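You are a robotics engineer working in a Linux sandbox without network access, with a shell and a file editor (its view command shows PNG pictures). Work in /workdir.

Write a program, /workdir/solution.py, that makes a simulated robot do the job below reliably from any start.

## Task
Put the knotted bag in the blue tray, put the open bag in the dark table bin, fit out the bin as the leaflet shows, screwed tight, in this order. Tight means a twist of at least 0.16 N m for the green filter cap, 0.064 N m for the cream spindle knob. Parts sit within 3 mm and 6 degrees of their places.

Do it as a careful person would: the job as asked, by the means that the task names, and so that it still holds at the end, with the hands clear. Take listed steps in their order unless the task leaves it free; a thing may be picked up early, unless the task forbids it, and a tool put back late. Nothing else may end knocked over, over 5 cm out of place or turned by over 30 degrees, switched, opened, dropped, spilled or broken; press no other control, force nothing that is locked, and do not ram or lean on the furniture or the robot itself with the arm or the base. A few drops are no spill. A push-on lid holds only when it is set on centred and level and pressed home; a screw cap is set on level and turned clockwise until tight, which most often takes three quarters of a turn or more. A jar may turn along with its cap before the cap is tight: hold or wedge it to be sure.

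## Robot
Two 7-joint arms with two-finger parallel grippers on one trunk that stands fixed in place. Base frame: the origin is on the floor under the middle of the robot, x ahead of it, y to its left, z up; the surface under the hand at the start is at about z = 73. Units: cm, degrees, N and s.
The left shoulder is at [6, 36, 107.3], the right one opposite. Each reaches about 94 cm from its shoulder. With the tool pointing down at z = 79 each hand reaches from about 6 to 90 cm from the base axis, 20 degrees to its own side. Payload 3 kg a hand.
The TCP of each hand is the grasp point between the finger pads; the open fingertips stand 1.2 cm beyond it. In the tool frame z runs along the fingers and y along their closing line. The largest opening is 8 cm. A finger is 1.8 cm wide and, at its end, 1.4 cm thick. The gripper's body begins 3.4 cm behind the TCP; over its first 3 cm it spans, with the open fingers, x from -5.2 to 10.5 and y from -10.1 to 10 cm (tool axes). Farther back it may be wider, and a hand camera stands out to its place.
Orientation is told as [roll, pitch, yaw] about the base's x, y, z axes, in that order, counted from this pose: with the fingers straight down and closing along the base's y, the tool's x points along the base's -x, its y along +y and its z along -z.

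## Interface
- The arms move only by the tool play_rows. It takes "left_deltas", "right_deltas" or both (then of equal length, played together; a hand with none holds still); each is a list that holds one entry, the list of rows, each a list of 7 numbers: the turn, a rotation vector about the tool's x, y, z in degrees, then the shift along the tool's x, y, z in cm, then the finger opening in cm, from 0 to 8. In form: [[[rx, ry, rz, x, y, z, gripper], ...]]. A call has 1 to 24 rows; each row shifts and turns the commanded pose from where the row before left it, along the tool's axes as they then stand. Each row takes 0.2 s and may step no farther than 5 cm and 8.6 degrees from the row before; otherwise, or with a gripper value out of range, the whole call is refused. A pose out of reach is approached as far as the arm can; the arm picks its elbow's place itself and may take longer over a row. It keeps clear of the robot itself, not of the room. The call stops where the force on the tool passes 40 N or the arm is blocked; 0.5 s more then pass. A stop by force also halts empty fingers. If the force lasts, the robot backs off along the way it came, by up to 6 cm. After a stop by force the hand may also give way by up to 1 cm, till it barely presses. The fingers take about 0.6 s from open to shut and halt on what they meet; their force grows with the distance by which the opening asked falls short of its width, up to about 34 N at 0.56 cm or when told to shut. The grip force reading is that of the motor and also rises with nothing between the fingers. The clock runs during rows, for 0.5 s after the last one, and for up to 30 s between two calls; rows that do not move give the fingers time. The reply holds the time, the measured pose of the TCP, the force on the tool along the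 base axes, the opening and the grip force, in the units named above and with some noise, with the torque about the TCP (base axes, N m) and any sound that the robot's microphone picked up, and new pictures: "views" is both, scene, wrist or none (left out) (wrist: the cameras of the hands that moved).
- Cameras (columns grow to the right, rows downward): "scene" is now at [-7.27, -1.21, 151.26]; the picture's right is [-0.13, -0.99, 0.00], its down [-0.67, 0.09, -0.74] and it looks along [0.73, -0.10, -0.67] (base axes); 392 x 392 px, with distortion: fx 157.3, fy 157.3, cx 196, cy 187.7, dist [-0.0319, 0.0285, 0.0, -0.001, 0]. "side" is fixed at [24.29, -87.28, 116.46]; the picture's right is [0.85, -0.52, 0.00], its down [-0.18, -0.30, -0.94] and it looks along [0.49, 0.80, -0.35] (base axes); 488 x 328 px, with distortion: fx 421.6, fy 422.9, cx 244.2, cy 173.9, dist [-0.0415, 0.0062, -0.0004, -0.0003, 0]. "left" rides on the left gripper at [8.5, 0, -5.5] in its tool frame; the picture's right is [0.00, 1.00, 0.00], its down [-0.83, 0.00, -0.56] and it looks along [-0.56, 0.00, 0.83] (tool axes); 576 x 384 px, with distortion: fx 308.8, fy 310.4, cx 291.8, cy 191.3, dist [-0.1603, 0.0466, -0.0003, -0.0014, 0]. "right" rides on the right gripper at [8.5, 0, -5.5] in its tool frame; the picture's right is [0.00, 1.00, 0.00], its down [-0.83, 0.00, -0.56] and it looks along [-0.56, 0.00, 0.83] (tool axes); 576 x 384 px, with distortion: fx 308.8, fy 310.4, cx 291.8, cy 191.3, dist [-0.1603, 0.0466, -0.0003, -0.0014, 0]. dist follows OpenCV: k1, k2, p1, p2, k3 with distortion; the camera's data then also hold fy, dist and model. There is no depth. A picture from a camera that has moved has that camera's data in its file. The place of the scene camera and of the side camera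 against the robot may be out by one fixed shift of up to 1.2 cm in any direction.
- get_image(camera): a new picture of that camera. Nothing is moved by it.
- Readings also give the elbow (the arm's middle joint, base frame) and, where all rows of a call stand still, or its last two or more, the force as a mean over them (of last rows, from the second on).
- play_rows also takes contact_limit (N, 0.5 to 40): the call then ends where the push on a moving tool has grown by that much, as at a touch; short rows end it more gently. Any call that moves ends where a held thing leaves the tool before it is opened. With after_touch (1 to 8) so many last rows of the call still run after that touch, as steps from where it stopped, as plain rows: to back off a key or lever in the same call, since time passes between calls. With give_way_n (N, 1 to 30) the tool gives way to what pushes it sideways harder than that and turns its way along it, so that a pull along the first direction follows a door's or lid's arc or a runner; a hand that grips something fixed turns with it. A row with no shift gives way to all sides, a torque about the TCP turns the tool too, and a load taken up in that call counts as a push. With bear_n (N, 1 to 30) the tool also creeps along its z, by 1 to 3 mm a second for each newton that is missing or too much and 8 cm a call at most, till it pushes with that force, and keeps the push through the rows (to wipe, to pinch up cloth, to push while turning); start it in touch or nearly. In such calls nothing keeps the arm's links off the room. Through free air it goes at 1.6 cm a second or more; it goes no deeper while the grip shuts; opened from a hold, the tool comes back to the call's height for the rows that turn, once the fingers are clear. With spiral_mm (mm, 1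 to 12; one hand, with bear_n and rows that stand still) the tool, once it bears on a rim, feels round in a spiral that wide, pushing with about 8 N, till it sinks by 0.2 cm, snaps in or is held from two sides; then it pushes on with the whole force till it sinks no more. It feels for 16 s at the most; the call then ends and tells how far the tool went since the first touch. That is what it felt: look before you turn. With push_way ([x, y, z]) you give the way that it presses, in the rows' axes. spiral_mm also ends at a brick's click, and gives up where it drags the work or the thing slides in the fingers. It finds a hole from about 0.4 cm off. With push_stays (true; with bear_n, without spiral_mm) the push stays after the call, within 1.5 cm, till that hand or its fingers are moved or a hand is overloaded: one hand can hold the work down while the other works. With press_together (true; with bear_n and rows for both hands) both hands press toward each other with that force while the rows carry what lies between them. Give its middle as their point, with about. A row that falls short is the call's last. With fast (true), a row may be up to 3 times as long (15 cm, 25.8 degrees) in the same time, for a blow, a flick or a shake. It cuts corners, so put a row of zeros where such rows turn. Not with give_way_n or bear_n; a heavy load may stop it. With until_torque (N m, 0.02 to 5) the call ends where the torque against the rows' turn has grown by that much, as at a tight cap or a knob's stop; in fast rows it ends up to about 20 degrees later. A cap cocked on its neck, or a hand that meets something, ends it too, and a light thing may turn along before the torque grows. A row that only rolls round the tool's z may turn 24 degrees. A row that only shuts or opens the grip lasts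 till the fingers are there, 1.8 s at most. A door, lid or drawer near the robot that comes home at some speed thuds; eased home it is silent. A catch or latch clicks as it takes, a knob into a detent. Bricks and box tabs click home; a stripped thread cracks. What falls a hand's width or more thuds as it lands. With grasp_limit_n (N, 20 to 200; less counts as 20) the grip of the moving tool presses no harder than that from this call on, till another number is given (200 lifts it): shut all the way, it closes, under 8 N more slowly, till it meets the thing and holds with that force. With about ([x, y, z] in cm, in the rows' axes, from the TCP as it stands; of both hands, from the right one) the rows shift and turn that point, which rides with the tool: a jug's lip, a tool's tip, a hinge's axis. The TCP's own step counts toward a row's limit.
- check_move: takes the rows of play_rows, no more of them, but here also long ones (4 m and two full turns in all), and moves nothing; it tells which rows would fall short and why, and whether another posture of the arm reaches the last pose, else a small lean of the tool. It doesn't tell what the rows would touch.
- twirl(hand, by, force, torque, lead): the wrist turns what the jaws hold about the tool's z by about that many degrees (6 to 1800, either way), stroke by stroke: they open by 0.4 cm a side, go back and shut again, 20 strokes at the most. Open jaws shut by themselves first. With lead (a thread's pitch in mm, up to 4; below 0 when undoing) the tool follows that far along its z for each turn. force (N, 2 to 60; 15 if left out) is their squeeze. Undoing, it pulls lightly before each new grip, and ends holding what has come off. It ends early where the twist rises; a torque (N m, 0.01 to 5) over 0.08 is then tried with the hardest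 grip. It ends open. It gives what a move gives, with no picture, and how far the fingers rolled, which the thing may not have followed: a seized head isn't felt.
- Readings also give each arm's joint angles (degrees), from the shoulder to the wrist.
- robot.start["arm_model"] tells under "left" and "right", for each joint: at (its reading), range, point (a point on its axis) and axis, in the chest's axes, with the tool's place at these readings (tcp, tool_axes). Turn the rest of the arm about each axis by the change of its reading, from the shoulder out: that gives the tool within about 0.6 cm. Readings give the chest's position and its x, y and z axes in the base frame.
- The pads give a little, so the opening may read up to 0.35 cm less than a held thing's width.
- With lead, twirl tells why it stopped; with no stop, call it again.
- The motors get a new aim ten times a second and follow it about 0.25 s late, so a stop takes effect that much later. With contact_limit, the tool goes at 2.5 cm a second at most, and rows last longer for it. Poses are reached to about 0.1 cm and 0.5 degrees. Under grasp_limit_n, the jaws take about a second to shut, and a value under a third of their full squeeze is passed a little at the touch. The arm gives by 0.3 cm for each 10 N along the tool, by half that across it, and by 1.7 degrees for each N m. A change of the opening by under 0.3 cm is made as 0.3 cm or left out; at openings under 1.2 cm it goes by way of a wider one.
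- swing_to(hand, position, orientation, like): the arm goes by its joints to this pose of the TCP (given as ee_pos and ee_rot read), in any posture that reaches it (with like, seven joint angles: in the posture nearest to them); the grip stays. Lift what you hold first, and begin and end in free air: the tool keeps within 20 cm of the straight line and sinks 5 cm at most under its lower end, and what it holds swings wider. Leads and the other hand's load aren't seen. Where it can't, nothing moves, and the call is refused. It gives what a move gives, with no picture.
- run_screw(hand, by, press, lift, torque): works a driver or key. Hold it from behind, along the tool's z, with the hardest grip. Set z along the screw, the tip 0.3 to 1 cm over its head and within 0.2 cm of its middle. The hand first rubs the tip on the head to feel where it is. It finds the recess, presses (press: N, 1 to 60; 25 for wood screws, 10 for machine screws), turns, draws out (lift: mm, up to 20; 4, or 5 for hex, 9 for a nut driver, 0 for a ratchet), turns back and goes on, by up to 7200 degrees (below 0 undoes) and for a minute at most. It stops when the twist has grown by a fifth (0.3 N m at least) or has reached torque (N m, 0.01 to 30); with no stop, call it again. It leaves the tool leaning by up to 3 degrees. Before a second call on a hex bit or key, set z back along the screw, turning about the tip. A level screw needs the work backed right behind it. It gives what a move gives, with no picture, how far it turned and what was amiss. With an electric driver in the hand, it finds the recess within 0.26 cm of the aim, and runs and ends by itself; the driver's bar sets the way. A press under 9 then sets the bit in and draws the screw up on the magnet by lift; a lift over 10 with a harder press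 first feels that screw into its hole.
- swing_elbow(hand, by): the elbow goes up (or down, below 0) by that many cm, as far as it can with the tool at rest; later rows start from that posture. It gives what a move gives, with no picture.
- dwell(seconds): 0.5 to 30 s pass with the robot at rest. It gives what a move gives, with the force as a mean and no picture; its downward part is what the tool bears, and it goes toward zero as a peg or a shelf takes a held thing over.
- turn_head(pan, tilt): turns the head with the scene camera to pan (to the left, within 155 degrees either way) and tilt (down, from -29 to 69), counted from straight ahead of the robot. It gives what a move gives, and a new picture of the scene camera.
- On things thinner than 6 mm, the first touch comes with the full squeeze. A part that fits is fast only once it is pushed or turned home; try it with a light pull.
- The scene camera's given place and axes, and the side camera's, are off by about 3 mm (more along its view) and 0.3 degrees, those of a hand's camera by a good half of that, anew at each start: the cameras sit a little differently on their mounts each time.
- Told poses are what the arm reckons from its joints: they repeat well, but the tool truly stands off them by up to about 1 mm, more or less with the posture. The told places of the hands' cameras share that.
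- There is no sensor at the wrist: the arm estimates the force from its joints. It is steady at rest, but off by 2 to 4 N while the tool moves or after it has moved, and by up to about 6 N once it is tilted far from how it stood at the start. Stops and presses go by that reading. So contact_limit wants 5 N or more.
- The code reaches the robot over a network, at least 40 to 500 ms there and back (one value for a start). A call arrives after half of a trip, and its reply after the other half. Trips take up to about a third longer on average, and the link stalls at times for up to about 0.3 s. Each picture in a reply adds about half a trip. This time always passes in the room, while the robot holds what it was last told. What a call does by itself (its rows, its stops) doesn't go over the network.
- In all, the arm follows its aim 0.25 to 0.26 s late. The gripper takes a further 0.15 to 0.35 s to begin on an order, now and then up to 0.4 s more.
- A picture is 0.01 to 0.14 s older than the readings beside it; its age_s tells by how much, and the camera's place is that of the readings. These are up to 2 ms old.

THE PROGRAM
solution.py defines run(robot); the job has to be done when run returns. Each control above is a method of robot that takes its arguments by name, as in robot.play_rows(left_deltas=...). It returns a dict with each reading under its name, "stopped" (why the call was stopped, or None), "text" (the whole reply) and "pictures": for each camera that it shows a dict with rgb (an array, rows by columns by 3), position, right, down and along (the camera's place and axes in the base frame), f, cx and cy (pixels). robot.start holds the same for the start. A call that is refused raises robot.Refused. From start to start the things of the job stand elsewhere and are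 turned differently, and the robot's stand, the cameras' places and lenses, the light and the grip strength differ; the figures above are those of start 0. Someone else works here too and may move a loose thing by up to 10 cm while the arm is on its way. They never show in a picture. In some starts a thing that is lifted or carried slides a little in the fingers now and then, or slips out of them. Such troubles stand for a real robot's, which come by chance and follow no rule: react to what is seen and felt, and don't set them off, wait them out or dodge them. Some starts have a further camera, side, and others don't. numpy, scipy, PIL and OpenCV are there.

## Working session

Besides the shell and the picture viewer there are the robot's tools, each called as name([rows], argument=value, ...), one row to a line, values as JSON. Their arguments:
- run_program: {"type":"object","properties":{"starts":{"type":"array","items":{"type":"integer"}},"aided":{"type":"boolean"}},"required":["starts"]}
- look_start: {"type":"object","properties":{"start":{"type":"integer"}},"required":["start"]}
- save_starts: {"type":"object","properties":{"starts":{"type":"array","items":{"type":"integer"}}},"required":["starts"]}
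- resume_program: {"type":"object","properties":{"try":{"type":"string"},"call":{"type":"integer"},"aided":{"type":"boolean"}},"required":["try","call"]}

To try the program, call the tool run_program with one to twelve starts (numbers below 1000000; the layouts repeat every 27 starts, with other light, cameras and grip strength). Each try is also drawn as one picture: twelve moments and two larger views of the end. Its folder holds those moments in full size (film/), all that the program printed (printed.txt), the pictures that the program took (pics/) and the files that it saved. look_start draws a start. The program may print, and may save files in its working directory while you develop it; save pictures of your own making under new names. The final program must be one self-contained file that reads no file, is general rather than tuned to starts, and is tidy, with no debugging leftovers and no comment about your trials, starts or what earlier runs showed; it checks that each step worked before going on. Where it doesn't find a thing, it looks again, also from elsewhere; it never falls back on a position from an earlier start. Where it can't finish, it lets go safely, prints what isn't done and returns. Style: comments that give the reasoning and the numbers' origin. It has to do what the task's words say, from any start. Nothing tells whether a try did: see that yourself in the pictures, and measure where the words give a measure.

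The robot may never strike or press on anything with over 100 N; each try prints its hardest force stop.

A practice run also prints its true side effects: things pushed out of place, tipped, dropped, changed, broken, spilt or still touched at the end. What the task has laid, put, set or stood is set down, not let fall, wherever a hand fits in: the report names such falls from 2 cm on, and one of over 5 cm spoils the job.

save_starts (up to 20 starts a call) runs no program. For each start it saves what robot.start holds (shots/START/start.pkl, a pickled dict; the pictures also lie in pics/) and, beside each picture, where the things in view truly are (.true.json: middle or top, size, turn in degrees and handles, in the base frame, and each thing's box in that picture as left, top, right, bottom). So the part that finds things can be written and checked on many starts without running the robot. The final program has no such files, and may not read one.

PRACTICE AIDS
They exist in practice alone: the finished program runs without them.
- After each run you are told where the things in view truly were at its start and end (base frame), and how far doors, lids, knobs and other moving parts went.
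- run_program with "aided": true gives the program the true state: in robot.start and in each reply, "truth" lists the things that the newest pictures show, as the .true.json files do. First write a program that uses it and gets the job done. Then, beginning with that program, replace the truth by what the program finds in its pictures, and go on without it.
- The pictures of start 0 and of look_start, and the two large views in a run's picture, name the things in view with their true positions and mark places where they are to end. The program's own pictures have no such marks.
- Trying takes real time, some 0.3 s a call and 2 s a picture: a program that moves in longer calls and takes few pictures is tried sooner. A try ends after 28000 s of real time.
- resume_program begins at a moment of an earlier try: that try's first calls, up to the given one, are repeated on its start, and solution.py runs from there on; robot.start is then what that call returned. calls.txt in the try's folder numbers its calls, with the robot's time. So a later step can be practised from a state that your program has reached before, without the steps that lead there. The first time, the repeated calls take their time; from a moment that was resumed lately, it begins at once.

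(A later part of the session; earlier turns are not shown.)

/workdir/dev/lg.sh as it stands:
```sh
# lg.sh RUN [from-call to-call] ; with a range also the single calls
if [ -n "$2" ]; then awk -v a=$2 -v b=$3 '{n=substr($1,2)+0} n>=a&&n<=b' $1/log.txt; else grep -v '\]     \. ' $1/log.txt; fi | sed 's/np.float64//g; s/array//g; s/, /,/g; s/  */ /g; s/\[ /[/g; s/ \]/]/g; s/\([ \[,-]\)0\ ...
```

run_program(starts=[1,2,4,7,9,11,14,15,16,17,18,19], aided=true)

```text
start 1: the program ran to its end; ended at 121 s after 56 calls; force stops 0; side effects: full bag was dropped, not set down; knotted bag was let fall 16 cm into its place; picture: runs/022_start1/film.png
truly, at the start (base frame, cm): knotted bag middle [73.1, 8.5, 83.8], turned -90.0 degrees; carry tray top [65.6, 37.2, 74.3], turned -90.0 degrees; open bag middle [65.6, 23.0, 78.6]; green rim ring middle [82.0, 41.8, 75.0], turned -17.0 degrees; cream bin lid middle [85.1, 21.3, 75.7], turned -90.0 degrees; charcoal filter middle [61.2, -13.5, 75.0], turned -41.0 degrees; small bag roll middle [58.0, -3.7, 77.0], turned -98.0 degrees; small bag roll middle [73.6, -25.2, 77.0], turned -95.0 degrees; round wooden brush middle [79.8, -34.0, 77.7], turned -101.0 degrees; small scent bottle middle [74.6, -31.0, 78.8], turned -90.0 degrees; green filter cap middle [62.6, -23.0, 75.2], turned -90.0 degrees; cream spindle knob middle [73.4, -13.9, 74.8], turned -55.0 degrees; cream spindle knob middle [68.6, -23.0, 74.8], turned -90.0 degrees; blue tray middle [65.6, 37.2, 75.6], turned -90.0 degrees; dark table bin middle [73.1, 3.0, 81.2], turned -90.0 degrees; beige work board middle [74.1, 3.5, 73.4], turned -90.0 degrees
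truly, at the end (base frame, cm): knotted bag middle [66.1, 35.5, 82.6], turned -89.0 degrees; carry tray top [65.6, 37.0, 74.3], turned -90.0 degrees; open bag middle [74.0, 8.2, 80.2]; dark table bin top [73.1, 8.5, 75.5], turned -90.0 degrees; green rim ring middle [82.0, 41.8, 75.0], turned -17.0 degrees; cream bin lid middle [85.1, 21.3, 75.7], turned -90.0 degrees; charcoal filter middle [61.2, -13.5, 75.0], turned -41.0 degrees; small bag roll middle [58.0, -3.7, 77.0], turned -98.0 degrees; small bag roll middle [73.6, -25.2, 77.0], turned -95.0 degrees; round wooden brush middle [79.8, -34.0, 77.7], turned -101.0 degrees; small scent bottle middle [74.6, -31.0, 78.8], turned -90.0 degrees; green filter cap middle [62.6, -23.0, 75.2], turned -90.0 degrees; cream spindle knob middle [73.4, -13.9, 74.8], turned -55.0 degrees; cream spindle knob middle [68.6, -23.0, 74.8], turned -90.0 degrees; blue tray middle [65.6, 37.0, 75.6], turned -90.0 degrees
Trouble with the knotted bag: the knotted bag left the fingers.
All parts are in place.

start 2: the program ran to its end; ended at 169 s after 67 calls; force stops 0; side effects: none; picture: runs/022_start2/film.png
truly, at the start (base frame, cm): knotted bag middle [73.1, 8.5, 83.8], turned -90.0 degrees; carry tray top [65.6, 37.2, 74.3], turned -90.0 degrees; open bag middle [65.6, 23.0, 78.6]; green rim ring middle [83.6, 36.7, 75.0], turned -90.0 degrees; cream bin lid middle [85.1, 21.3, 75.7], turned -90.0 degrees; charcoal filter middle [57.9, -15.1, 75.0], turned -17.0 degrees; small bag roll middle [86.9, -10.4, 77.0], turned 79.0 degrees; small bag roll middle [75.6, -23.0, 77.0], turned -90.0 degrees; round wooden brush middle [66.7, -34.7, 77.7], turned -90.0 degrees; small scent bottle middle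 [74.6, -31.0, 78.8], turned -90.0 degrees; green filter cap middle [82.8, -35.0, 75.2], turned -97.0 degrees; cream spindle knob middle [58.4, -3.7, 74.8], turned 150.0 degrees; cream spindle knob middle [68.6, -23.0, 74.8], turned -90.0 degrees; blue tray middle [65.6, 37.2, 75.6], turned -90.0 degrees; dark table bin middle [73.1, 3.0, 81.2], turned -90.0 degrees
truly, at the end (base frame, cm): knotted bag middle [65.7, 37.1, 82.6], turned -90.0 degrees; carry tray top [65.6, 37.2, 74.3], turned -90.0 degrees; open bag middle [73.4, 7.7, 80.2]; dark table bin top [73.1, 8.5, 75.5], turned -90.0 degrees; green rim ring middle [83.6, 36.7, 75.0], turned -90.0 degrees; cream bin lid middle [85.1, 21.3, 75.7], turned -90.0 degrees; charcoal filter middle [57.9, -15.1, 75.0], turned -17.0 degrees; small bag roll middle [86.9, -10.4, 77.0], turned 79.0 degrees; small bag roll middle [75.6, -23.0, 77.0], turned -90.0 degrees; round wooden brush middle [66.7, -34.7, 77.7], turned -90.0 degrees; small scent bottle middle [74.6, -31.0, 78.8], turned -90.0 degrees; green filter cap middle [82.8, -35.0, 75.2], turned -97.0 degrees; cream spindle knob middle [58.4, -3.7, 74.8], turned 150.0 degrees; cream spindle knob middle [68.6, -23.0, 74.8], turned -90.0 degrees; blue tray middle [65.6, 37.2, 75.6], turned -90.0 degrees
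Trouble with the open bag: the open bag left the fingers.
All parts are in place.

start 4: the program ran to its end; ended at 311 s after 131 calls; force stops 0; side effects: none; picture: runs/022_start4/film.png
truly, at the start (base frame, cm): knotted bag middle [73.1, 3.5, 83.8], turned -90.0 degrees; carry tray top [65.6, 32.2, 74.3], turned -90.0 degrees; open bag middle [65.6, 18.0, 78.6]; green rim ring middle [86.6, 41.3, 74.8], turned -41.0 degrees; cream bin lid middle [85.1, 16.3, 75.7], turned -90.0 degrees; charcoal filter middle [66.0, -19.7, 75.0], turned 164.0 degrees; small bag roll middle [56.7, -18.5, 77.0], turned 144.0 degrees; small bag roll middle [75.6, -28.0, 77.0], turned -90.0 degrees; round wooden brush middle [68.1, -40.3, 77.7], turned -101.0 degrees; small scent bottle middle [74.6, -36.0, 78.8], turned -90.0 degrees; green filter cap middle [62.6, -28.0, 75.2], turned -90.0 degrees; cream spindle knob middle [71.5, -19.1, 74.8], turned -176.0 degrees; cream spindle knob middle [68.6, -28.0, 74.8], turned -90.0 degrees; blue tray middle [65.6, 32.2, 75.6], turned -90.0 degrees; dark table bin middle [73.1, -2.0, 81.2], turned -90.0 degrees; beige work board middle [74.1, -1.5, 73.4], turned -90.0 degrees
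truly, at the end (base frame, cm): knotted bag middle [65.6, 32.1, 82.6], turned -90.0 degrees; carry tray top [65.6, 32.2, 74.3], turned -90.0 degrees; open bag middle [72.3, 2.6, 80.2]; dark table bin top [73.1, 3.5, 75.5], turned -90.0 degrees; green rim ring middle [73.1, 3.6, 88.8], turned -52.0 degrees; cream bin lid middle [73.2, 3.6, 91.0], turned -90.0 degrees; charcoal filter middle [66.0, -19.7, 75.0], turned 164.0 degrees; small bag roll middle [56.7, -18.5, 77.0], turned 144.0 degrees; small bag roll middle [75.6, -28.0, 77.0], turned -90.0 degrees; round wooden brush middle [68.1, -40.3, 77.7], turned -101.0 degrees; small scent bottle middle [74.6, -36.0, 78.8], turned -90.0 degrees; green filter cap middle [62.6, -28.0, 75.2], turned -90.0 degrees; cream spindle knob middle [71.5, -19.1, 74.8], turned -176.0 degrees; cream spindle knob middle [68.6, -28.0, 74.8], turned -90.0 degrees; blue tray middle [65.6, 32.2, 75.6], turned -90.0 degrees
Trouble with the rim ring: the rim ring left the fingers.
Trouble with the rim ring: the rim ring is not to be seen.
All parts are in place.

start 7: the program ran to its end; ended at 521 s after 207 calls; force stops 0; side effects: none; picture: runs/022_start7/film.png
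truly, at the start (base frame, cm): knotted bag middle [73.1, 8.5, 83.8], turned -90.0 degrees; carry tray top [65.6, 37.2, 74.3], turned -90.0 degrees; open bag middle [65.6, 23.0, 78.6]; green rim ring middle [84.0, 42.2, 75.0], turned -73.0 degrees; cream bin lid middle [85.1, 21.3, 75.7], turned -90.0 degrees; charcoal filter middle [60.0, -12.2, 75.0], turned -143.0 degrees; small bag roll middle [84.9, -10.6, 77.0], turned 179.0 degrees; small bag roll middle [75.6, -23.0, 77.0], turned -90.0 degrees; round wooden brush middle [67.1, -35.7, 77.7], turned 111.0 degrees; small scent bottle middle [74.1, -28.3, 78.8], turned 80.0 degrees; green filter cap middle [62.6, -23.0, 75.2], turned -90.0 degrees; cream spindle knob middle [68.6, -15.0, 74.8], turned -90.0 degrees; cream spindle knob middle [68.6, -23.0, 74.8], turned -90.0 degrees; blue tray middle [65.6, 37.2, 75.6], turned -90.0 degrees; dark table bin middle [73.1, 3.0, 81.2], turned -90.0 degrees; beige work board middle [74.1, 3.5, 73.4], turned -90.0 degrees
truly, at the end (base frame, cm): knotted bag middle [65.7, 37.2, 82.6], turned -90.0 degrees; open bag middle [73.5, 7.5, 80.3]; green rim ring middle [73.0, 8.5, 88.8], turned -74.0 degrees; cream bin lid middle [83.6, 16.4, 76.7], turned -110.0 degrees; charcoal filter middle [60.0, -12.2, 75.0], turned -144.0 degrees; small bag roll middle [84.9, -10.6, 77.0], turned 179.0 degrees; small bag roll middle [75.6, -23.0, 77.0], turned -90.0 degrees; round wooden brush middle [67.1, -35.7, 77.7], turned 111.0 degrees; small scent bottle middle [74.1, -28.3, 78.8], turned 80.0 degrees; green filter cap middle [62.6, -23.0, 75.2], turned -90.0 degrees; cream spindle knob middle [68.6, -15.0, 74.8], turned -90.0 degrees; cream spindle knob middle [68.6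, -23.0, 74.8], turned -90.0 degrees; blue tray middle [65.6, 37.2, 75.6], turned -90.0 degrees
Trouble with the lid: the lid left the fingers.
Trouble with the lid: no grip on the lid is free and in reach.
Trouble with the lid: no grip on the lid is free and in reach.
Trouble with the lid: the right hand does not get to its place.
Trouble with the lid: the lid is not to be seen.
Not done: lid

start 9: the program ran to its end; ended at 593 s after 233 calls; force stops 0; side effects: none; picture: runs/022_start9/film.png
truly, at the start (base frame, cm): knotted bag middle [78.1, -1.5, 83.8], turned -90.0 degrees; carry tray top [70.6, 27.2, 74.3], turned -90.0 degrees; open bag middle [70.6, 13.0, 78.6]; green rim ring middle [87.3, 35.7, 74.8], turned 100.0 degrees; cream bin lid middle [90.1, 11.3, 75.7], turned -90.0 degrees; charcoal filter middle [66.8, -19.0, 75.0], turned -13.0 degrees; small bag roll middle [80.6, -25.0, 77.0], turned -90.0 degrees; small bag roll middle [80.6, -33.0, 77.0], turned -90.0 degrees; round wooden brush middle [69.0, -45.2, 77.7], turned -53.0 degrees; small scent bottle middle [79.4, -37.9, 78.8], turned -92.0 degrees; green filter cap middle [67.6, -33.0, 75.2], turned -90.0 degrees; cream spindle knob middle [68.5, -24.3, 74.8], turned -60.0 degrees; cream spindle knob middle [73.6, -33.0, 74.8], turned -90.0 degrees; blue tray middle [70.6, 27.2, 75.6], turned -90.0 degrees
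truly, at the end (base frame, cm): knotted bag middle [69.5, 28.7, 82.6], turned -95.0 degrees; carry tray top [70.6, 27.2, 74.3], turned -90.0 degrees; open bag middle [78.8, -1.3, 80.2]; green rim ring middle [78.2, -1.6, 88.8], turned 107.0 degrees; cream bin lid middle [78.2, -1.7, 91.0], turned -90.0 degrees; charcoal filter middle [78.2, -1.7, 93.0], turned -100.0 degrees; small bag roll middle [80.6, -25.0, 77.0], turned -90.0 degrees; small bag roll middle [80.6, -33.0, 77.0], turned -90.0 degrees; round wooden brush middle [69.0, -45.2, 77.7], turned -53.0 degrees; small scent bottle middle [79.4, -37.9, 78.8], turned -92.0 degrees; green filter cap middle [64.2, -19.6, 75.2], turned -70.0 degrees; cream spindle knob middle [68.5, -24.3, 74.8], turned -60.0 degrees; cream spindle knob middle [73.6, -33.0, 74.8], turned -90.0 degrees; blue tray middle [70.6, 27.2, 75.6], turned -90.0 degrees
Trouble with the filter: the filter left the fingers.
Trouble with the filter cap: the filter cap left the fingers.
Trouble with the filter cap: the filter cap is not to be seen.
Trouble with the filter cap: the filter cap is not to be seen.
Trouble with the filter cap: the filter cap is not to be seen.
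Trouble with the filter cap: the filter cap is not to be seen.
Not done: filter cap

start 11: the program ran to its end; ended at 221 s after 81 calls; force stops 0; side effects: none; picture: runs/022_start11/film.png
truly, at the start (base frame, cm): knotted bag middle [78.1, -1.5, 83.8], turned -90.0 degrees; carry tray top [70.6, 27.2, 74.3], turned -90.0 degrees; open bag middle [70.6, 13.0, 78.6]; dark table bin top [78.1, -1.5, 75.5], turned -90.0 degrees; green rim ring middle [88.6, 26.7, 75.0], turned -90.0 degrees; cream bin lid middle [90.1, 11.3, 75.7], turned -90.0 degrees; charcoal filter middle [66.9, -18.4, 75.0], turned 59.0 degrees; small bag roll middle [67.5, -24.8, 77.0], turned -76.0 degrees; small bag roll middle [80.6, -33.0, 77.0], turned -90.0 degrees; round wooden brush middle [86.6, -44.9, 77.7], turned 92.0 degrees; small scent bottle middle [79.6, -41.0, 78.8], turned -90.0 degrees; green filter cap middle [67.6, -33.0, 75.2], turned -90.0 degrees; cream spindle knob middle [64.0, -9.3, 74.8], turned 27.0 degrees; cream spindle knob middle [70.9, -46.5, 74.8], turned -122.0 degrees; blue tray middle [70.6, 27.2, 75.6], turned -90.0 degrees
truly, at the end (base frame, cm): knotted bag middle [78.1, -1.5, 83.8], turned -90.0 degrees; carry tray top [70.6, 27.2, 74.3], turned -90.0 degrees; open bag middle [70.6, 13.0, 78.6]; green rim ring middle [88.6, 26.7, 75.0], turned -90.0 degrees; cream bin lid middle [90.1, 11.3, 75.7], turned -90.0 degrees; charcoal filter middle [66.9, -18.4, 75.0], turned 59.0 degrees; small bag roll middle [67.5, -24.8, 77.0], turned -76.0 degrees; small bag roll middle [69.9, -29.6, 75.5], turned -132.0 degrees; round wooden brush middle [86.6, -44.9, 77.7], turned 92.0 degrees; small scent bottle middle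 [79.6, -41.0, 78.8], turned -90.0 degrees; green filter cap middle [67.5, -33.1, 75.2], turned -90.0 degrees; cream spindle knob middle [64.0, -9.3, 74.8], turned 27.0 degrees; cream spindle knob middle [70.9, -46.5, 74.8], turned -122.0 degrees; blue tray middle [70.6, 27.2, 75.6], turned -90.0 degrees
Trouble with the bag roll: the bag roll left the fingers.
Trouble with the bag roll: no grip on the bag roll is free and in reach.
Trouble with the bag roll: no grip on the bag roll is free and in reach.
Trouble with the bag roll: no grip on the bag roll is free and in reach.
Trouble with the bag roll: no grip on the bag roll is free and in reach.
Not done: bag roll, bag roll

start 14: the program ran to its end; ended at 362 s after 121 calls; force stops 0; side effects: none; picture: runs/022_start14/film.png
truly, at the start (base frame, cm): knotted bag middle [73.1, 3.5, 83.8], turned -90.0 degrees; carry tray top [65.6, 32.2, 74.3], turned -90.0 degrees; open bag middle [65.6, 18.0, 78.6]; green rim ring middle [86.0, 35.4, 75.0], turned 21.0 degrees; cream bin lid middle [85.1, 16.3, 75.7], turned -90.0 degrees; charcoal filter middle [60.9, -19.0, 75.0], turned -116.0 degrees; small bag roll middle [75.6, -20.0, 77.0], turned -90.0 degrees; small bag roll middle [73.2, -30.9, 77.0], turned 173.0 degrees; round wooden brush middle [64.6, -36.0, 77.7], turned -90.0 degrees; small scent bottle middle [71.2, -36.4, 78.8], turned 111.0 degrees; green filter cap middle [62.6, -28.0, 75.2], turned -90.0 degrees; cream spindle knob middle [69.1, -18.2, 74.8], turned 141.0 degrees; cream spindle knob middle [82.8, -41.0, 74.8], turned 47.0 degrees; blue tray middle [65.6, 32.2, 75.6], turned -90.0 degrees; dark table bin middle [73.1, -2.0, 81.2], turned -90.0 degrees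; beige work board middle [74.1, -1.5, 73.4], turned -90.0 degrees
truly, at the end (base frame, cm): knotted bag middle [73.1, 3.5, 83.8], turned -90.0 degrees; carry tray top [65.6, 32.2, 74.3], turned -90.0 degrees; open bag middle [65.6, 18.0, 78.6]; dark table bin top [73.1, 3.5, 75.5], turned -90.0 degrees; green rim ring middle [86.0, 35.4, 75.0], turned 21.0 degrees; cream bin lid middle [85.1, 16.3, 75.7], turned -90.0 degrees; charcoal filter middle [60.9, -19.0, 75.0], turned -116.0 degrees; small bag roll middle [75.6, -20.0, 77.0], turned -90.0 degrees; small bag roll middle [76.4, -6.8, 78.6], turned 42.0 degrees; round wooden brush middle [64.6, -36.0, 77.7], turned -90.0 degrees; small scent bottle middle [71.2, -36.4, 78.8], turned 111.0 degrees; green filter cap middle [62.6, -28.0, 75.2], turned -90.0 degrees; cream spindle knob middle [70.5, -8.3, 76.8], turned -125.0 degrees; cream spindle knob middle [82.8, -41.0, 74.8], turned 47.0 degrees; blue tray middle [65.6, 32.2, 75.6], turned -90.0 degrees
Trouble with the spindle knob: the spindle knob left the fingers.
Trouble with the spindle knob: no grip on the spindle knob is free and in reach.
Trouble with the spindle knob: no grip on the spindle knob is free and in reach.
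Trouble with the spindle knob: no grip on the spindle knob is free and in reach.
Trouble with the spindle knob: no grip on the spindle knob is free and in reach.
Not done: spindle knob, spindle knob

start 15: the program ran to its end; ended at 276 s after 81 calls; force stops 0; side effects: none; picture: runs/022_start15/film.png
truly, at the start (base frame, cm): knotted bag middle [73.1, 3.5, 83.8], turned -90.0 degrees; carry tray top [65.6, 32.2, 74.3], turned -90.0 degrees; open bag middle [65.6, 18.0, 78.6]; green rim ring middle [85.3, 34.1, 75.0], turned -62.0 degrees; cream bin lid middle [85.1, 16.3, 75.7], turned -90.0 degrees; charcoal filter middle [58.2, -7.0, 75.0], turned -171.0 degrees; small bag roll middle [62.4, -19.5, 77.0], turned -19.0 degrees; small bag roll middle [75.6, -28.0, 77.0], turned -90.0 degrees; round wooden brush middle [72.8, -21.9, 77.7], turned 180.0 degrees; small scent bottle middle [74.6, -36.0, 78.8], turned -90.0 degrees; green filter cap middle [62.6, -28.0, 75.2], turned -90.0 degrees; cream spindle knob middle [87.3, -13.9, 74.8], turned -164.0 degrees; cream spindle knob middle [68.6, -28.0, 74.8], turned -90.0 degrees; blue tray middle [65.6, 32.2, 75.6], turned -90.0 degrees; dark table bin middle [73.1, -2.0, 81.2], turned -90.0 degrees; beige work board middle [74.1, -1.5, 73.4], turned -90.0 degrees
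truly, at the end (base frame, cm): knotted bag middle [73.1, 3.5, 83.8], turned -90.0 degrees; carry tray top [65.6, 32.2, 74.3], turned -90.0 degrees; open bag middle [65.6, 18.0, 78.6]; dark table bin top [73.1, 3.5, 75.5], turned -90.0 degrees; green rim ring middle [85.3, 34.1, 75.0], turned -62.0 degrees; cream bin lid middle [85.1, 16.3, 75.7], turned -90.0 degrees; charcoal filter middle [58.2, -7.0, 75.0], turned -171.0 degrees; small bag roll middle [62.4, -19.5, 77.0], turned -19.0 degrees; small bag roll middle [75.6, -28.0, 77.0], turned -90.0 degrees; round wooden brush middle [68.0, -21.6, 75.7], turned 151.0 degrees; small scent bottle middle [74.6, -36.0, 78.8], turned -90.0 degrees; green filter cap middle [62.6, -28.0, 75.2], turned -90.0 degrees; cream spindle knob middle [87.3, -13.9, 74.8], turned -164.0 degrees; cream spindle knob middle [68.6, -28.0, 74.8], turned -90.0 degrees; blue tray middle [65.6, 32.2, 75.6], turned -90.0 degrees
Trouble with the brush: the brush left the fingers.
Trouble with the brush: no grip on the brush is free and in reach.
Trouble with the brush: no grip on the brush is free and in reach.
Trouble with the brush: no grip on the brush is free and in reach.
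Trouble with the brush: no grip on the brush is free and in reach.
Not done: brush, scent bottle

start 16: the program ran to its end; ended at 231 s after 100 calls; force stops 0; side effects: none; picture: runs/022_start16/film.png
truly, at the start (base frame, cm): knotted bag middle [73.1, 3.5, 83.8], turned -90.0 degrees; carry tray top [65.6, 32.2, 74.3], turned -90.0 degrees; open bag middle [65.6, 18.0, 78.6]; green rim ring middle [84.2, 38.1, 75.0], turned -99.0 degrees; cream bin lid middle [85.1, 16.3, 75.7], turned -90.0 degrees; charcoal filter middle [57.2, -9.6, 75.0], turned 128.0 degrees; small bag roll middle [57.5, -17.3, 77.0], turned 74.0 degrees; small bag roll middle [75.6, -28.0, 77.0], turned -90.0 degrees; round wooden brush middle [64.6, -36.0, 77.7], turned -90.0 degrees; small scent bottle middle [74.0, -33.6, 78.8], turned -32.0 degrees; green filter cap middle [80.3, -39.8, 75.2], turned -6.0 degrees; cream spindle knob middle [86.4, -14.7, 74.8], turned -121.0 degrees; cream spindle knob middle [68.6, -28.0, 74.8], turned -90.0 degrees; blue tray middle [65.6, 32.2, 75.6], turned -90.0 degrees; dark table bin middle [73.1, -2.0, 81.2], turned -90.0 degrees; beige work board middle [74.1, -1.5, 73.4], turned -90.0 degrees
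truly, at the end (base frame, cm): knotted bag middle [73.1, 3.5, 83.8], turned -90.0 degrees; carry tray top [65.6, 32.2, 74.3], turned -90.0 degrees; open bag middle [65.6, 18.0, 78.6]; dark table bin top [73.1, 3.5, 75.5], turned -90.0 degrees; green rim ring middle [84.2, 38.1, 75.0], turned -99.0 degrees; cream bin lid middle [85.1, 16.3, 75.7], turned -90.0 degrees; charcoal filter middle [57.2, -9.6, 75.0], turned 128.0 degrees; small bag roll middle [57.5, -17.3, 77.0], turned 74.0 degrees; small bag roll middle [75.6, -28.0, 77.0], turned -90.0 degrees; round wooden brush middle [69.9, -12.0, 79.3], turned -90.0 degrees; small scent bottle middle [76.3, -12.0, 80.4], turned -21.0 degrees; green filter cap middle [80.3, -39.8, 75.2], turned -6.0 degrees; cream spindle knob middle [86.4, -14.7, 74.8], turned -121.0 degrees; cream spindle knob middle [68.6, -28.0, 74.8], turned -90.0 degrees; blue tray middle [65.6, 32.2, 75.6], turned -90.0 degrees
Trouble with the brush: the brush left the fingers.
Trouble with the scent bottle: the scent bottle left the fingers.
All parts are in place.

start 17: the program ran to its end; ended at 277 s after 114 calls; force stops 0; side effects: none; picture: runs/022_start17/film.png
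truly, at the start (base frame, cm): knotted bag middle [73.1, -6.5, 83.8], turned -90.0 degrees; carry tray top [65.6, 22.2, 74.3], turned -90.0 degrees; open bag middle [65.6, 8.0, 78.6]; green rim ring middle [82.4, 31.4, 74.7], turned 83.0 degrees; cream bin lid middle [85.1, 6.3, 75.7], turned -90.0 degrees; charcoal filter middle [60.6, -24.3, 75.0], turned 109.0 degrees; small bag roll middle [75.6, -30.0, 77.0], turned -90.0 degrees; small bag roll middle [75.6, -38.0, 77.0], turned -90.0 degrees; round wooden brush middle [61.9, -49.9, 77.7], turned 1.0 degrees; small scent bottle middle [74.6, -46.0, 78.8], turned -90.0 degrees; green filter cap middle [68.6, -31.3, 75.2], turned 85.0 degrees; cream spindle knob middle [58.3, -30.7, 74.8], turned 98.0 degrees; cream spindle knob middle [71.2, -51.6, 74.8], turned -13.0 degrees; blue tray middle [65.6, 22.2, 75.6], turned -90.0 degrees
truly, at the end (base frame, cm): knotted bag middle [65.7, 22.2, 82.6], turned -90.0 degrees; carry tray top [65.6, 22.2, 74.3], turned -90.0 degrees; open bag middle [73.6, -7.3, 80.3]; green rim ring middle [82.4, 31.4, 74.7], turned 83.0 degrees; cream bin lid middle [85.1, 6.3, 75.7], turned -90.0 degrees; charcoal filter middle [60.6, -24.3, 75.0], turned 109.0 degrees; small bag roll middle [75.6, -30.0, 77.0], turned -90.0 degrees; small bag roll middle [76.4, -16.6, 78.6], turned -91.0 degrees; round wooden brush middle [61.9, -49.9, 77.7], turned 1.0 degrees; small scent bottle middle [76.3, -22.0, 80.4], turned -90.0 degrees; green filter cap middle [68.6, -31.3, 75.2], turned 85.0 degrees; cream spindle knob middle [58.3, -30.7, 74.8], turned 98.0 degrees; cream spindle knob middle [71.2, -51.6, 74.8], turned -13.0 degrees; blue tray middle [65.6, 22.2, 75.6], turned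 -90.0 degrees
All parts are in place.

start 18: the program ran to its end; ended at 193 s after 81 calls; force stops 0; side effects: none; picture: runs/022_start18/film.png
truly, at the start (base frame, cm): knotted bag middle [73.1, 3.5, 83.8], turned -90.0 degrees; carry tray top [65.6, 32.2, 74.3], turned -90.0 degrees; open bag middle [65.6, 18.0, 78.6]; green rim ring middle [84.3, 36.9, 75.0], turned -66.0 degrees; cream bin lid middle [85.1, 16.3, 75.7], turned -90.0 degrees; charcoal filter middle [57.8, -9.2, 75.0], turned -90.0 degrees; small bag roll middle [57.9, -20.6, 77.0], turned -142.0 degrees; small bag roll middle [74.4, -28.3, 77.0], turned 11.0 degrees; round wooden brush middle [68.7, -40.0, 77.7], turned 99.0 degrees; small scent bottle middle [74.6, -36.0, 78.8], turned -90.0 degrees; green filter cap middle [62.6, -28.0, 75.2], turned -90.0 degrees; cream spindle knob middle [68.6, -20.0, 74.8], turned -90.0 degrees; cream spindle knob middle [63.1, -22.6, 74.8], turned -91.0 degrees; blue tray middle [65.6, 32.2, 75.6], turned -90.0 degrees; dark table bin middle [73.1, -2.0, 81.2], turned -90.0 degrees; beige work board middle [74.1, -1.5, 73.4], turned -90.0 degrees
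truly, at the end (base frame, cm): knotted bag middle [73.1, 3.5, 83.8], turned -90.0 degrees; carry tray top [65.6, 32.2, 74.3], turned -90.0 degrees; open bag middle [65.6, 18.0, 78.6]; dark table bin top [73.1, 3.5, 75.5], turned -90.0 degrees; green rim ring middle [84.3, 36.9, 75.0], turned -66.0 degrees; cream bin lid middle [85.1, 16.3, 75.7], turned -90.0 degrees; charcoal filter middle [57.8, -9.2, 75.0], turned -90.0 degrees; small bag roll middle [57.9, -20.6, 77.0], turned -142.0 degrees; small bag roll middle [74.4, -28.3, 77.0], turned 11.0 degrees; round wooden brush middle [68.7, -40.0, 77.7], turned 99.0 degrees; small scent bottle middle [80.8, -23.8, 75.5], turned -58.0 degrees; green filter cap middle [62.6, -28.0, 75.2], turned -90.0 degrees; cream spindle knob middle [68.6, -20.0, 74.8], turned -90.0 degrees; cream spindle knob middle [63.1, -22.6, 74.8], turned -91.0 degrees; blue tray middle [65.6, 32.2, 75.6], turned -90.0 degrees
Trouble with the scent bottle: the scent bottle left the fingers.
Trouble with the scent bottle: no grip on the scent bottle is free and in reach.
Trouble with the scent bottle: no grip on the scent bottle is free and in reach.
Trouble with the scent bottle: no grip on the scent bottle is free and in reach.
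Trouble with the scent bottle: no grip on the scent bottle is free and in reach.
Not done: scent bottle, bag roll

start 19: the program ran to its end; ended at 553 s after 222 calls; force stops 0; side effects: bin vent on the floor; picture: runs/022_start19/film.png
truly, at the start (base frame, cm): knotted bag middle [73.1, 3.5, 83.8], turned -90.0 degrees; carry tray top [65.6, 32.2, 74.3], turned -90.0 degrees; open bag middle [65.6, 18.0, 78.6]; green rim ring middle [83.6, 31.7, 75.0], turned -90.0 degrees; cream bin lid middle [85.1, 16.3, 75.7], turned -90.0 degrees; charcoal filter middle [56.4, -9.6, 75.0], turned -94.0 degrees; small bag roll middle [68.5, -19.1, 77.0], turned -18.0 degrees; small bag roll middle [74.7, -31.2, 77.0], turned 177.0 degrees; round wooden brush middle [62.7, -40.9, 77.7], turned -15.0 degrees; small scent bottle middle [74.6, -36.0, 78.8], turned -90.0 degrees; green filter cap middle [62.6, -28.0, 75.2], turned -90.0 degrees; cream spindle knob middle [61.5, -21.7, 74.8], turned 165.0 degrees; blue tray middle [65.6, 32.2, 75.6], turned -90.0 degrees; dark table bin middle [73.1, -2.0, 81.2], turned -90.0 degrees; beige work board middle [74.1, -1.5, 73.4], turned -90.0 degrees
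truly, at the end (base frame, cm): knotted bag middle [65.6, 32.3, 82.6], turned -90.0 degrees; carry tray top [65.6, 32.2, 74.3], turned -90.0 degrees; open bag middle [73.6, 2.6, 80.3]; dark table bin top [73.1, 3.5, 75.5], turned -90.0 degrees; green rim ring middle [73.0, 3.4, 88.8], turned -92.0 degrees; cream bin lid middle [73.1, 3.3, 91.0], turned -89.0 degrees; charcoal filter middle [73.1, 3.3, 92.9], turned -97.0 degrees; small bag roll middle [68.5, -19.1, 77.0], turned -18.0 degrees; small bag roll middle [74.7, -31.2, 77.0], turned 177.0 degrees; round wooden brush middle [62.7, -40.9, 77.7], turned -15.0 degrees; small scent bottle middle [74.6, -36.0, 78.8], turned -90.0 degrees; green filter cap middle [-106.0, 142.0, 2.5], turned 12.0 degrees; cream spindle knob middle [61.5, -21.7, 74.8], turned 165.0 degrees; cream spindle knob middle [83.3, -40.4, 74.8], turned -92.0 degrees; blue tray middle [65.6, 32.2, 75.6], turned -90.0 degrees
Trouble with the filter: the filter left the fingers.
Trouble with the filter cap: the filter cap left the fingers.
Trouble with the filter cap: the filter cap is not to be seen.
Trouble with the filter cap: the filter cap is not to be seen.
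Trouble with the filter cap: the filter cap is not to be seen.
Trouble with the filter cap: the filter cap is not to be seen.
Not done: filter cap
```

```bash
cd /workdir && cat dev/lib.py dev/t15.py dev/ov.py dev/cm.py; for s in 11 15 18 14; do echo == $s; W=260 sh dev/lg.sh runs/022_start$s | grep -A14 'EVENT drop' | grep -v '  fit \| fit ' | head -12;  W=300 sh dev/lg.sh runs/022_start$s | grep 'make_out' | head -3; done
```

```text
import os; os.environ['OPENBLAS_NUM_THREADS']='1'
import sys,glob,pickle,json; sys.path.insert(0,'/workdir/dev')
for _f in sorted(glob.glob('/workdir/src/*.py')): exec(compile(open(_f).read(),_f,'exec'))
from tab import truth
exec(open('/workdir/dev/truthmap.py').read())
class FakeRobot:
    def __init__(s,st): s.start=st
def calib(pic,arm):
    arm.mount=CAMERA_MOUNT; v=View(pic,arm)
    fr=[np.r_[v.axes[:,i]*k,0,0,0] for i,k in((0,.5),(1,.5),(2,.8))]
    p,_,q=fit_edges([v],edges_of_fingertips,arm.pos,arm.axes,fr,3)
    arm.mount=CAMERA_MOUNT+(arm.pos-p)@arm.axes; return q
def draw(v,P,centre=None,half=None,size=300,g=.8,txt=''):
    uv=v.project(P) if len(P) else np.zeros((0,2))
    c=(uv.max(0)+uv.min(0))/2 if centre is None else centre; half=half or max(14,np.ptp(uv,axis=0).max()*.62); sc=size/2/half
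    M=np.array([[-sc,0,size/2+sc*c[0]],[0,-sc,size/2+sc*c[1]]])
    im=cv2.warpAffine(v.image,M,(size,size),flags=cv2.INTER_CUBIC); im=(255*(np.clip(im,0,255)/255.)**g).astype(np.uint8)
    for u in uv@M[:,:2].T+M[:,2]: cv2.circle(im,(int(round(u[0])),int(round(u[1]))),1,(255,0,0),-1)
    cv2.putText(im,txt,(2,12),0,.4,(255,255,0))
    return im
def save(f,ims,cols):
    ims=list(ims)
    while len(ims)%cols: ims.append(np.zeros_like(ims[0]))
    cv2.imwrite(f,np.vstack([np.hstack(ims[i:i+cols]) for i in range(0,len(ims),cols)])[:,:,::-1])
np.set_printoptions(precision=2,suppress=True,linewidth=200)
def load_survey(s,run='008'):
    d=pickle.load(open(f'/workdir/runs/{run}_start{s}/views.pkl','rb')); R=FakeRobot(d['start'])
    arms={h:Arm(R,h) for h in('left','right')}; views=[]; T={}
    for r in d['rec']:
        for t in r['truth']: T[(t['name'],tuple(t.get('centre',t.get('top'))))]=t
    for i,r in enumerate(d['rec']):
        a=arms[r['side']]; a.pos,a.axes,a.width=r['pos'],r['axes'],r['width']
        if i<2: calib(r['pic'],a)
        else: views.append(View(r['pic'],a))
    return views,true_things(T.values()),arms
def sethue(views,arms):
    G=np.array([(x,y,BOARD_Z) for x in np.arange(60,89,1.) for y in np.arange(-36,37,1.)])
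    for v0,v1 in((views[0],views[2]),(views[1],views[3])):
        h=v0.sample(v0.tones,v0.project(G[v0.shows(G,[])])[None])[0][:,1:]
        n=(np.abs(h[:,None]-h[None,::5]).max(2)<.02).sum(1); c=h[n.argmax()]; c=np.median(h[np.abs(h-c).max(1)<.03],axis=0)
        del v0.tones; v0.board_hue=v1.board_hue=c
class Rec:
    def __init__(s,run):
        d=pickle.load(open(f'/workdir/runs/{run}/views.pkl','rb')); s.R=FakeRobot(d['start']); s.rec=d['rec']
    def __iter__(s): return (s.get(r) for r in s.rec)
    def at(s,n): return s.get([r for r in s.rec if r['n']==n][0])
    def get(s,r):
        a=Arm(s.R,r['side']); a.pos,a.axes,a.width,a.mount,a.board_hue=r['pos'],r['axes'],r['width'],r['mount'],r['hue']
        sc=Scene()
        pool=list(sc.things); sc.things=[pool.pop([t.name for t in pool].index(x[0])) for x in r['scene']]
        for t,(n,p,ax,on) in zip(sc.things,r['scene']): t.pos,t.axes,t.rests_on=p,ax,None if on is None else sc.things[on]
        part=None if r['step'] is None else sc.parts[r['step']]
        if r['held']:
            a.held,a.held_pos,a.held_axis=part,*r['held'][1:]; part.pos=None
        v=View(r['pic'],a); v.in_hand=[a.load] if a.held else []
        return r,a,sc,part,v
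# rescue planner on synthetic falls
from t6 import *
rng=np.random.default_rng(0)
st=pickle.load(open('/workdir/shots/12/start.pkl','rb'))
for i in eval(sys.argv[1]):
  for trial in range(3):
    j=Job(FakeRobot(st)); j.scene=sc=scene_of(true_things(truth(12)))
    for p in sc.parts[:i]: p.pos,p.axes,p.rests_on=p.home,np.eye(3),p.host
    p=sc.parts[i]; k=p.kind; inv=k in(CAP,KNOB) and trial==0 or k in (RING,LID)
    if i==0: p.rests_on=None; p.pos=np.array([66,52,BOARD_Z])
    if i in(2,3) and trial: p.pos=np.array([66+trial,18.,BOARD_Z])
    p.axes=turn(UP,rng.uniform(0,360))@turn((0,1,0),180 if inv else 90); p.pos=np.r_[p.pos[:2],BOARD_Z+(k.height/2 if inv else k.radius)]-p.axes[:,2]*k.height/2
    o=p.name; t0=time.time()
    for _ in range(4):
        g=j.choose_grip(p)
        if g is None: o+=' NONE'; break
        if g.yaw is not None: o+=' ok'; break
        foot,axis=-g.pos@g.axes,g.axes[2]; c,pos,ax=plan_set_down(sc,g.arm,p,foot,axis)
        o+=f' | {g.arm.side[0]} {g.cost:.1f} {g.arm.angles(p.axes@g.axes)[:2].round()}>{pos.round()}{g.arm.angles(ax)[:2].round()}'
        a=ax@axis; m=pos+ax@foot+a*k.height/2; a=unit(a*[1,1,0]) if abs(a[2])<.7 else UP if a[2]>0 or k in REVERSIBLE else -UP
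        p.pos=np.r_[m[:2],BOARD_Z+(k.height/2 if a[2] else k.radius)]-k.height/2*a; p.axes=swing(UP,a)
    print(o,f'{time.time()-t0:.0f}s')
# ov.py run:n:thingname ... overlay of fit started from truth
from lib import *
NAMES={'knotted bag':'knotted bag','open bag':'open bag','rim ring':'green rim ring','lid':'cream bin lid','filter':'charcoal filter','bag roll':'small bag roll','brush':'round wooden brush','scent bottle':'small scent bottle','filter cap':'green filter cap','spindle knob':'cream spindle knob','tray':'blue tray','bin':'dark table bin'}
if __name__=='__main__':
  ims=[]; C={}
  for s in sys.argv[1:]:
    run,n,name=s.split(':'); R=C.get(run) or C.setdefault(run,Rec(run)); r,a,sc,part,v=R.at(int(n))
    t=part if name in part.name else [t for t in sc.things if name in t.name][0]
    if t is a.held: pos,axes,m=t.pos,t.axes,0
    else: m,pos,axes,_=sc.fit(t,[v],t.pos,t.axes,1.)
    P=edges_of_kind(t.kind,sc.besides(t))(v,pos,axes)[0]
    ims.append(draw(v,P,size=330,g=.6,txt=f'{s} {m:.2f} {sc.colour_score(t,[v],pos,axes)[0]:.2f}'))
  save('../v/a.png',ims,4)
# cm.py run:n:name ... picture + likeness of the thing's colour
from lib import *
ims=[]
for s in sys.argv[1:]:
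    run,n,name=s.split(':'); r,a,sc,part,v=Rec(run).at(int(n))
    t=[t for t in sc.things if name in t.name][0]
    im=np.clip(v.image,0,255).astype(np.uint8); l=(v.likeness(t.kind.colour)*255).astype(np.uint8)
    ims+=[cv2.resize(im[::-1,::-1],(432,288)),cv2.resize(np.dstack([l]*3)[::-1,::-1],(432,288))]
save('../v/a.png',ims,2)
== 11
[18 49s] EVENT drop bag roll [74.47 -21.47 92.79]
[20 52s] TROUBLE the bag roll left the fingers
[20 52s] recover bag roll
[20 52s] leave 
[22 55s] survey
[30 67s] make_out bag roll 4 ((0.49),([72.17,-31.82, 75.73]),([-.74, .67,-.04])) ((0.46),([72.18,-31.77, 75.55]),([-.74, .67,-.02])) 9.8s ERR [2.27 -2.22 2.53] yaw -132.0 tilt 90
[35 89s] make_out bag roll 2 [69.87 -29.73 75.62] ((0.66),([72.14,-31.72, 75.5]),([-.75, .67, .])) ((0.66),([72.14,-31.72, 75.5]),([-.75, .67, .])) 2.3s ERR [2.24 -2.12 2.3] yaw -132.0 tilt 90
[45 109s] make_out bag roll 4 ((0.47),([72.13,-31.81, 75.69]),([-.74, .67,-.02])) ((0.47),([72.13,-31.82, 75.69]),([-.74, .67,-.02])) 10.0s ERR [2.23 -2.21 2.49] yaw -132.0 tilt 90
== 15
[18 47s] EVENT drop brush [71.4 -14.95 91.63]
[20 50s] TROUBLE the brush left the fingers
[20 50s] recover brush
[20 50s] leave 
[22 54s] survey
[30 68s] search bin False ((0.5218379841058888),) 4.8s
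[30 68s] make_out brush 4 ((0.42),([69.77,-18.03, 75.85]),([-.43,-.9 ,-.04])) ((0.28),([69.81,-17.84, 75.33]),([-.43,-.9 ,-.02])) 19.2s ERR [1.77 3.57 3.15] yaw 151.0 tilt 97
[35 106s] make_out brush 2 [68.11 -21.51 75.7] ((0.4),([69.84,-18.05, 75.91]),([-.45,-.89,-.06])) ((0.4),([69.83,-18.05, 75.91]),([-.45,-.89,-.06])) 2.2s ERR [1.84 3.55 3.21] yaw 151.0 tilt 97
[45 125s] make_out brush 4 ((0.02),([61.52,37.24,75.13]),([-.88, .48,-.05])) ((-.0),([61.61,38.07,75.98]),([-.84, .54,-.04])) 19.6s ERR [-6.48 58.84 2.43] yaw 151.0 tilt 97
== 18
[18 43s] EVENT drop scent bottle [75.31 -26.83 92.35]
[20 46s] TROUBLE the scent bottle left the fingers
[20 46s] recover scent bottle
[20 46s] leave 
[22 49s] survey
[30 62s] make_out scent bottle 4 ((0.69),([76.35,-26.57, 75.62]),([.85, .53,-.02])) ((0.68),([76.35,-26.57, 75.61]),([.85, .53,-.01])) 4.8s ERR [-4.45 -2.77 2.32] yaw -58.0 tilt 90
[35 80s] make_out scent bottle 2 [80.5 -23.98 75.53] ((0.75),([76.54,-26.45, 75.33]),([.85, .53,-.])) ((0.74),([76.54,-26.45, 75.33]),([.85, .53,-.])) 1.7s ERR [-4.26 -2.65 2.03] yaw -58.0 tilt 90
[45 97s] make_out scent bottle 4 ((0.66),([76.34,-26.59, 75.6]),([.85, .53,-.01])) ((0.66),([76.34,-26.6 , 75.6]),([.85, .53,-.01])) 4.5s ERR [-4.46 -2.79 2.3] yaw -58.0 tilt 90
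== 14
[38 97s] EVENT drop spindle knob [73.71 -10.06 91.53]
[40 100s] TROUBLE the spindle knob left the fingers
[40 100s] recover spindle knob
[40 100s] leave 
[42 103s] survey
[50 118s] make_out spindle knob 4 ((0.7),([69.89,-7.42,76.56]),([.75,-.66, .04])) ((0.69),([69.9 ,-7.42,76.58]),([.75,-.67, .04])) 16.6s ERR [-.61 .88 1.66] yaw -125.0 tilt 87
[56 154s] make_out spindle knob 2 [70.6 -8.04 76.6] ((0.08),([70.14,-8.18,74.64]),([. ,.01,1.])) ((-.05),([70.36,-7.91,75.51]),([-.01,-.02, 1.])) 1.6s ERR [-.36 .12 -.26] yaw -125.0 tilt 87
[60 165s] make_out spindle knob 2 [74.45 -8.9 75.35] ((0.82),([69.76,-7.62,76.82]),([.73,-.68, .04])) ((0.82),([69.76,-7.62,76.82]),([.73,-.68, .04])) 1.9s ERR [-.74 .68 1.92] yaw -125.0 tilt 87
```

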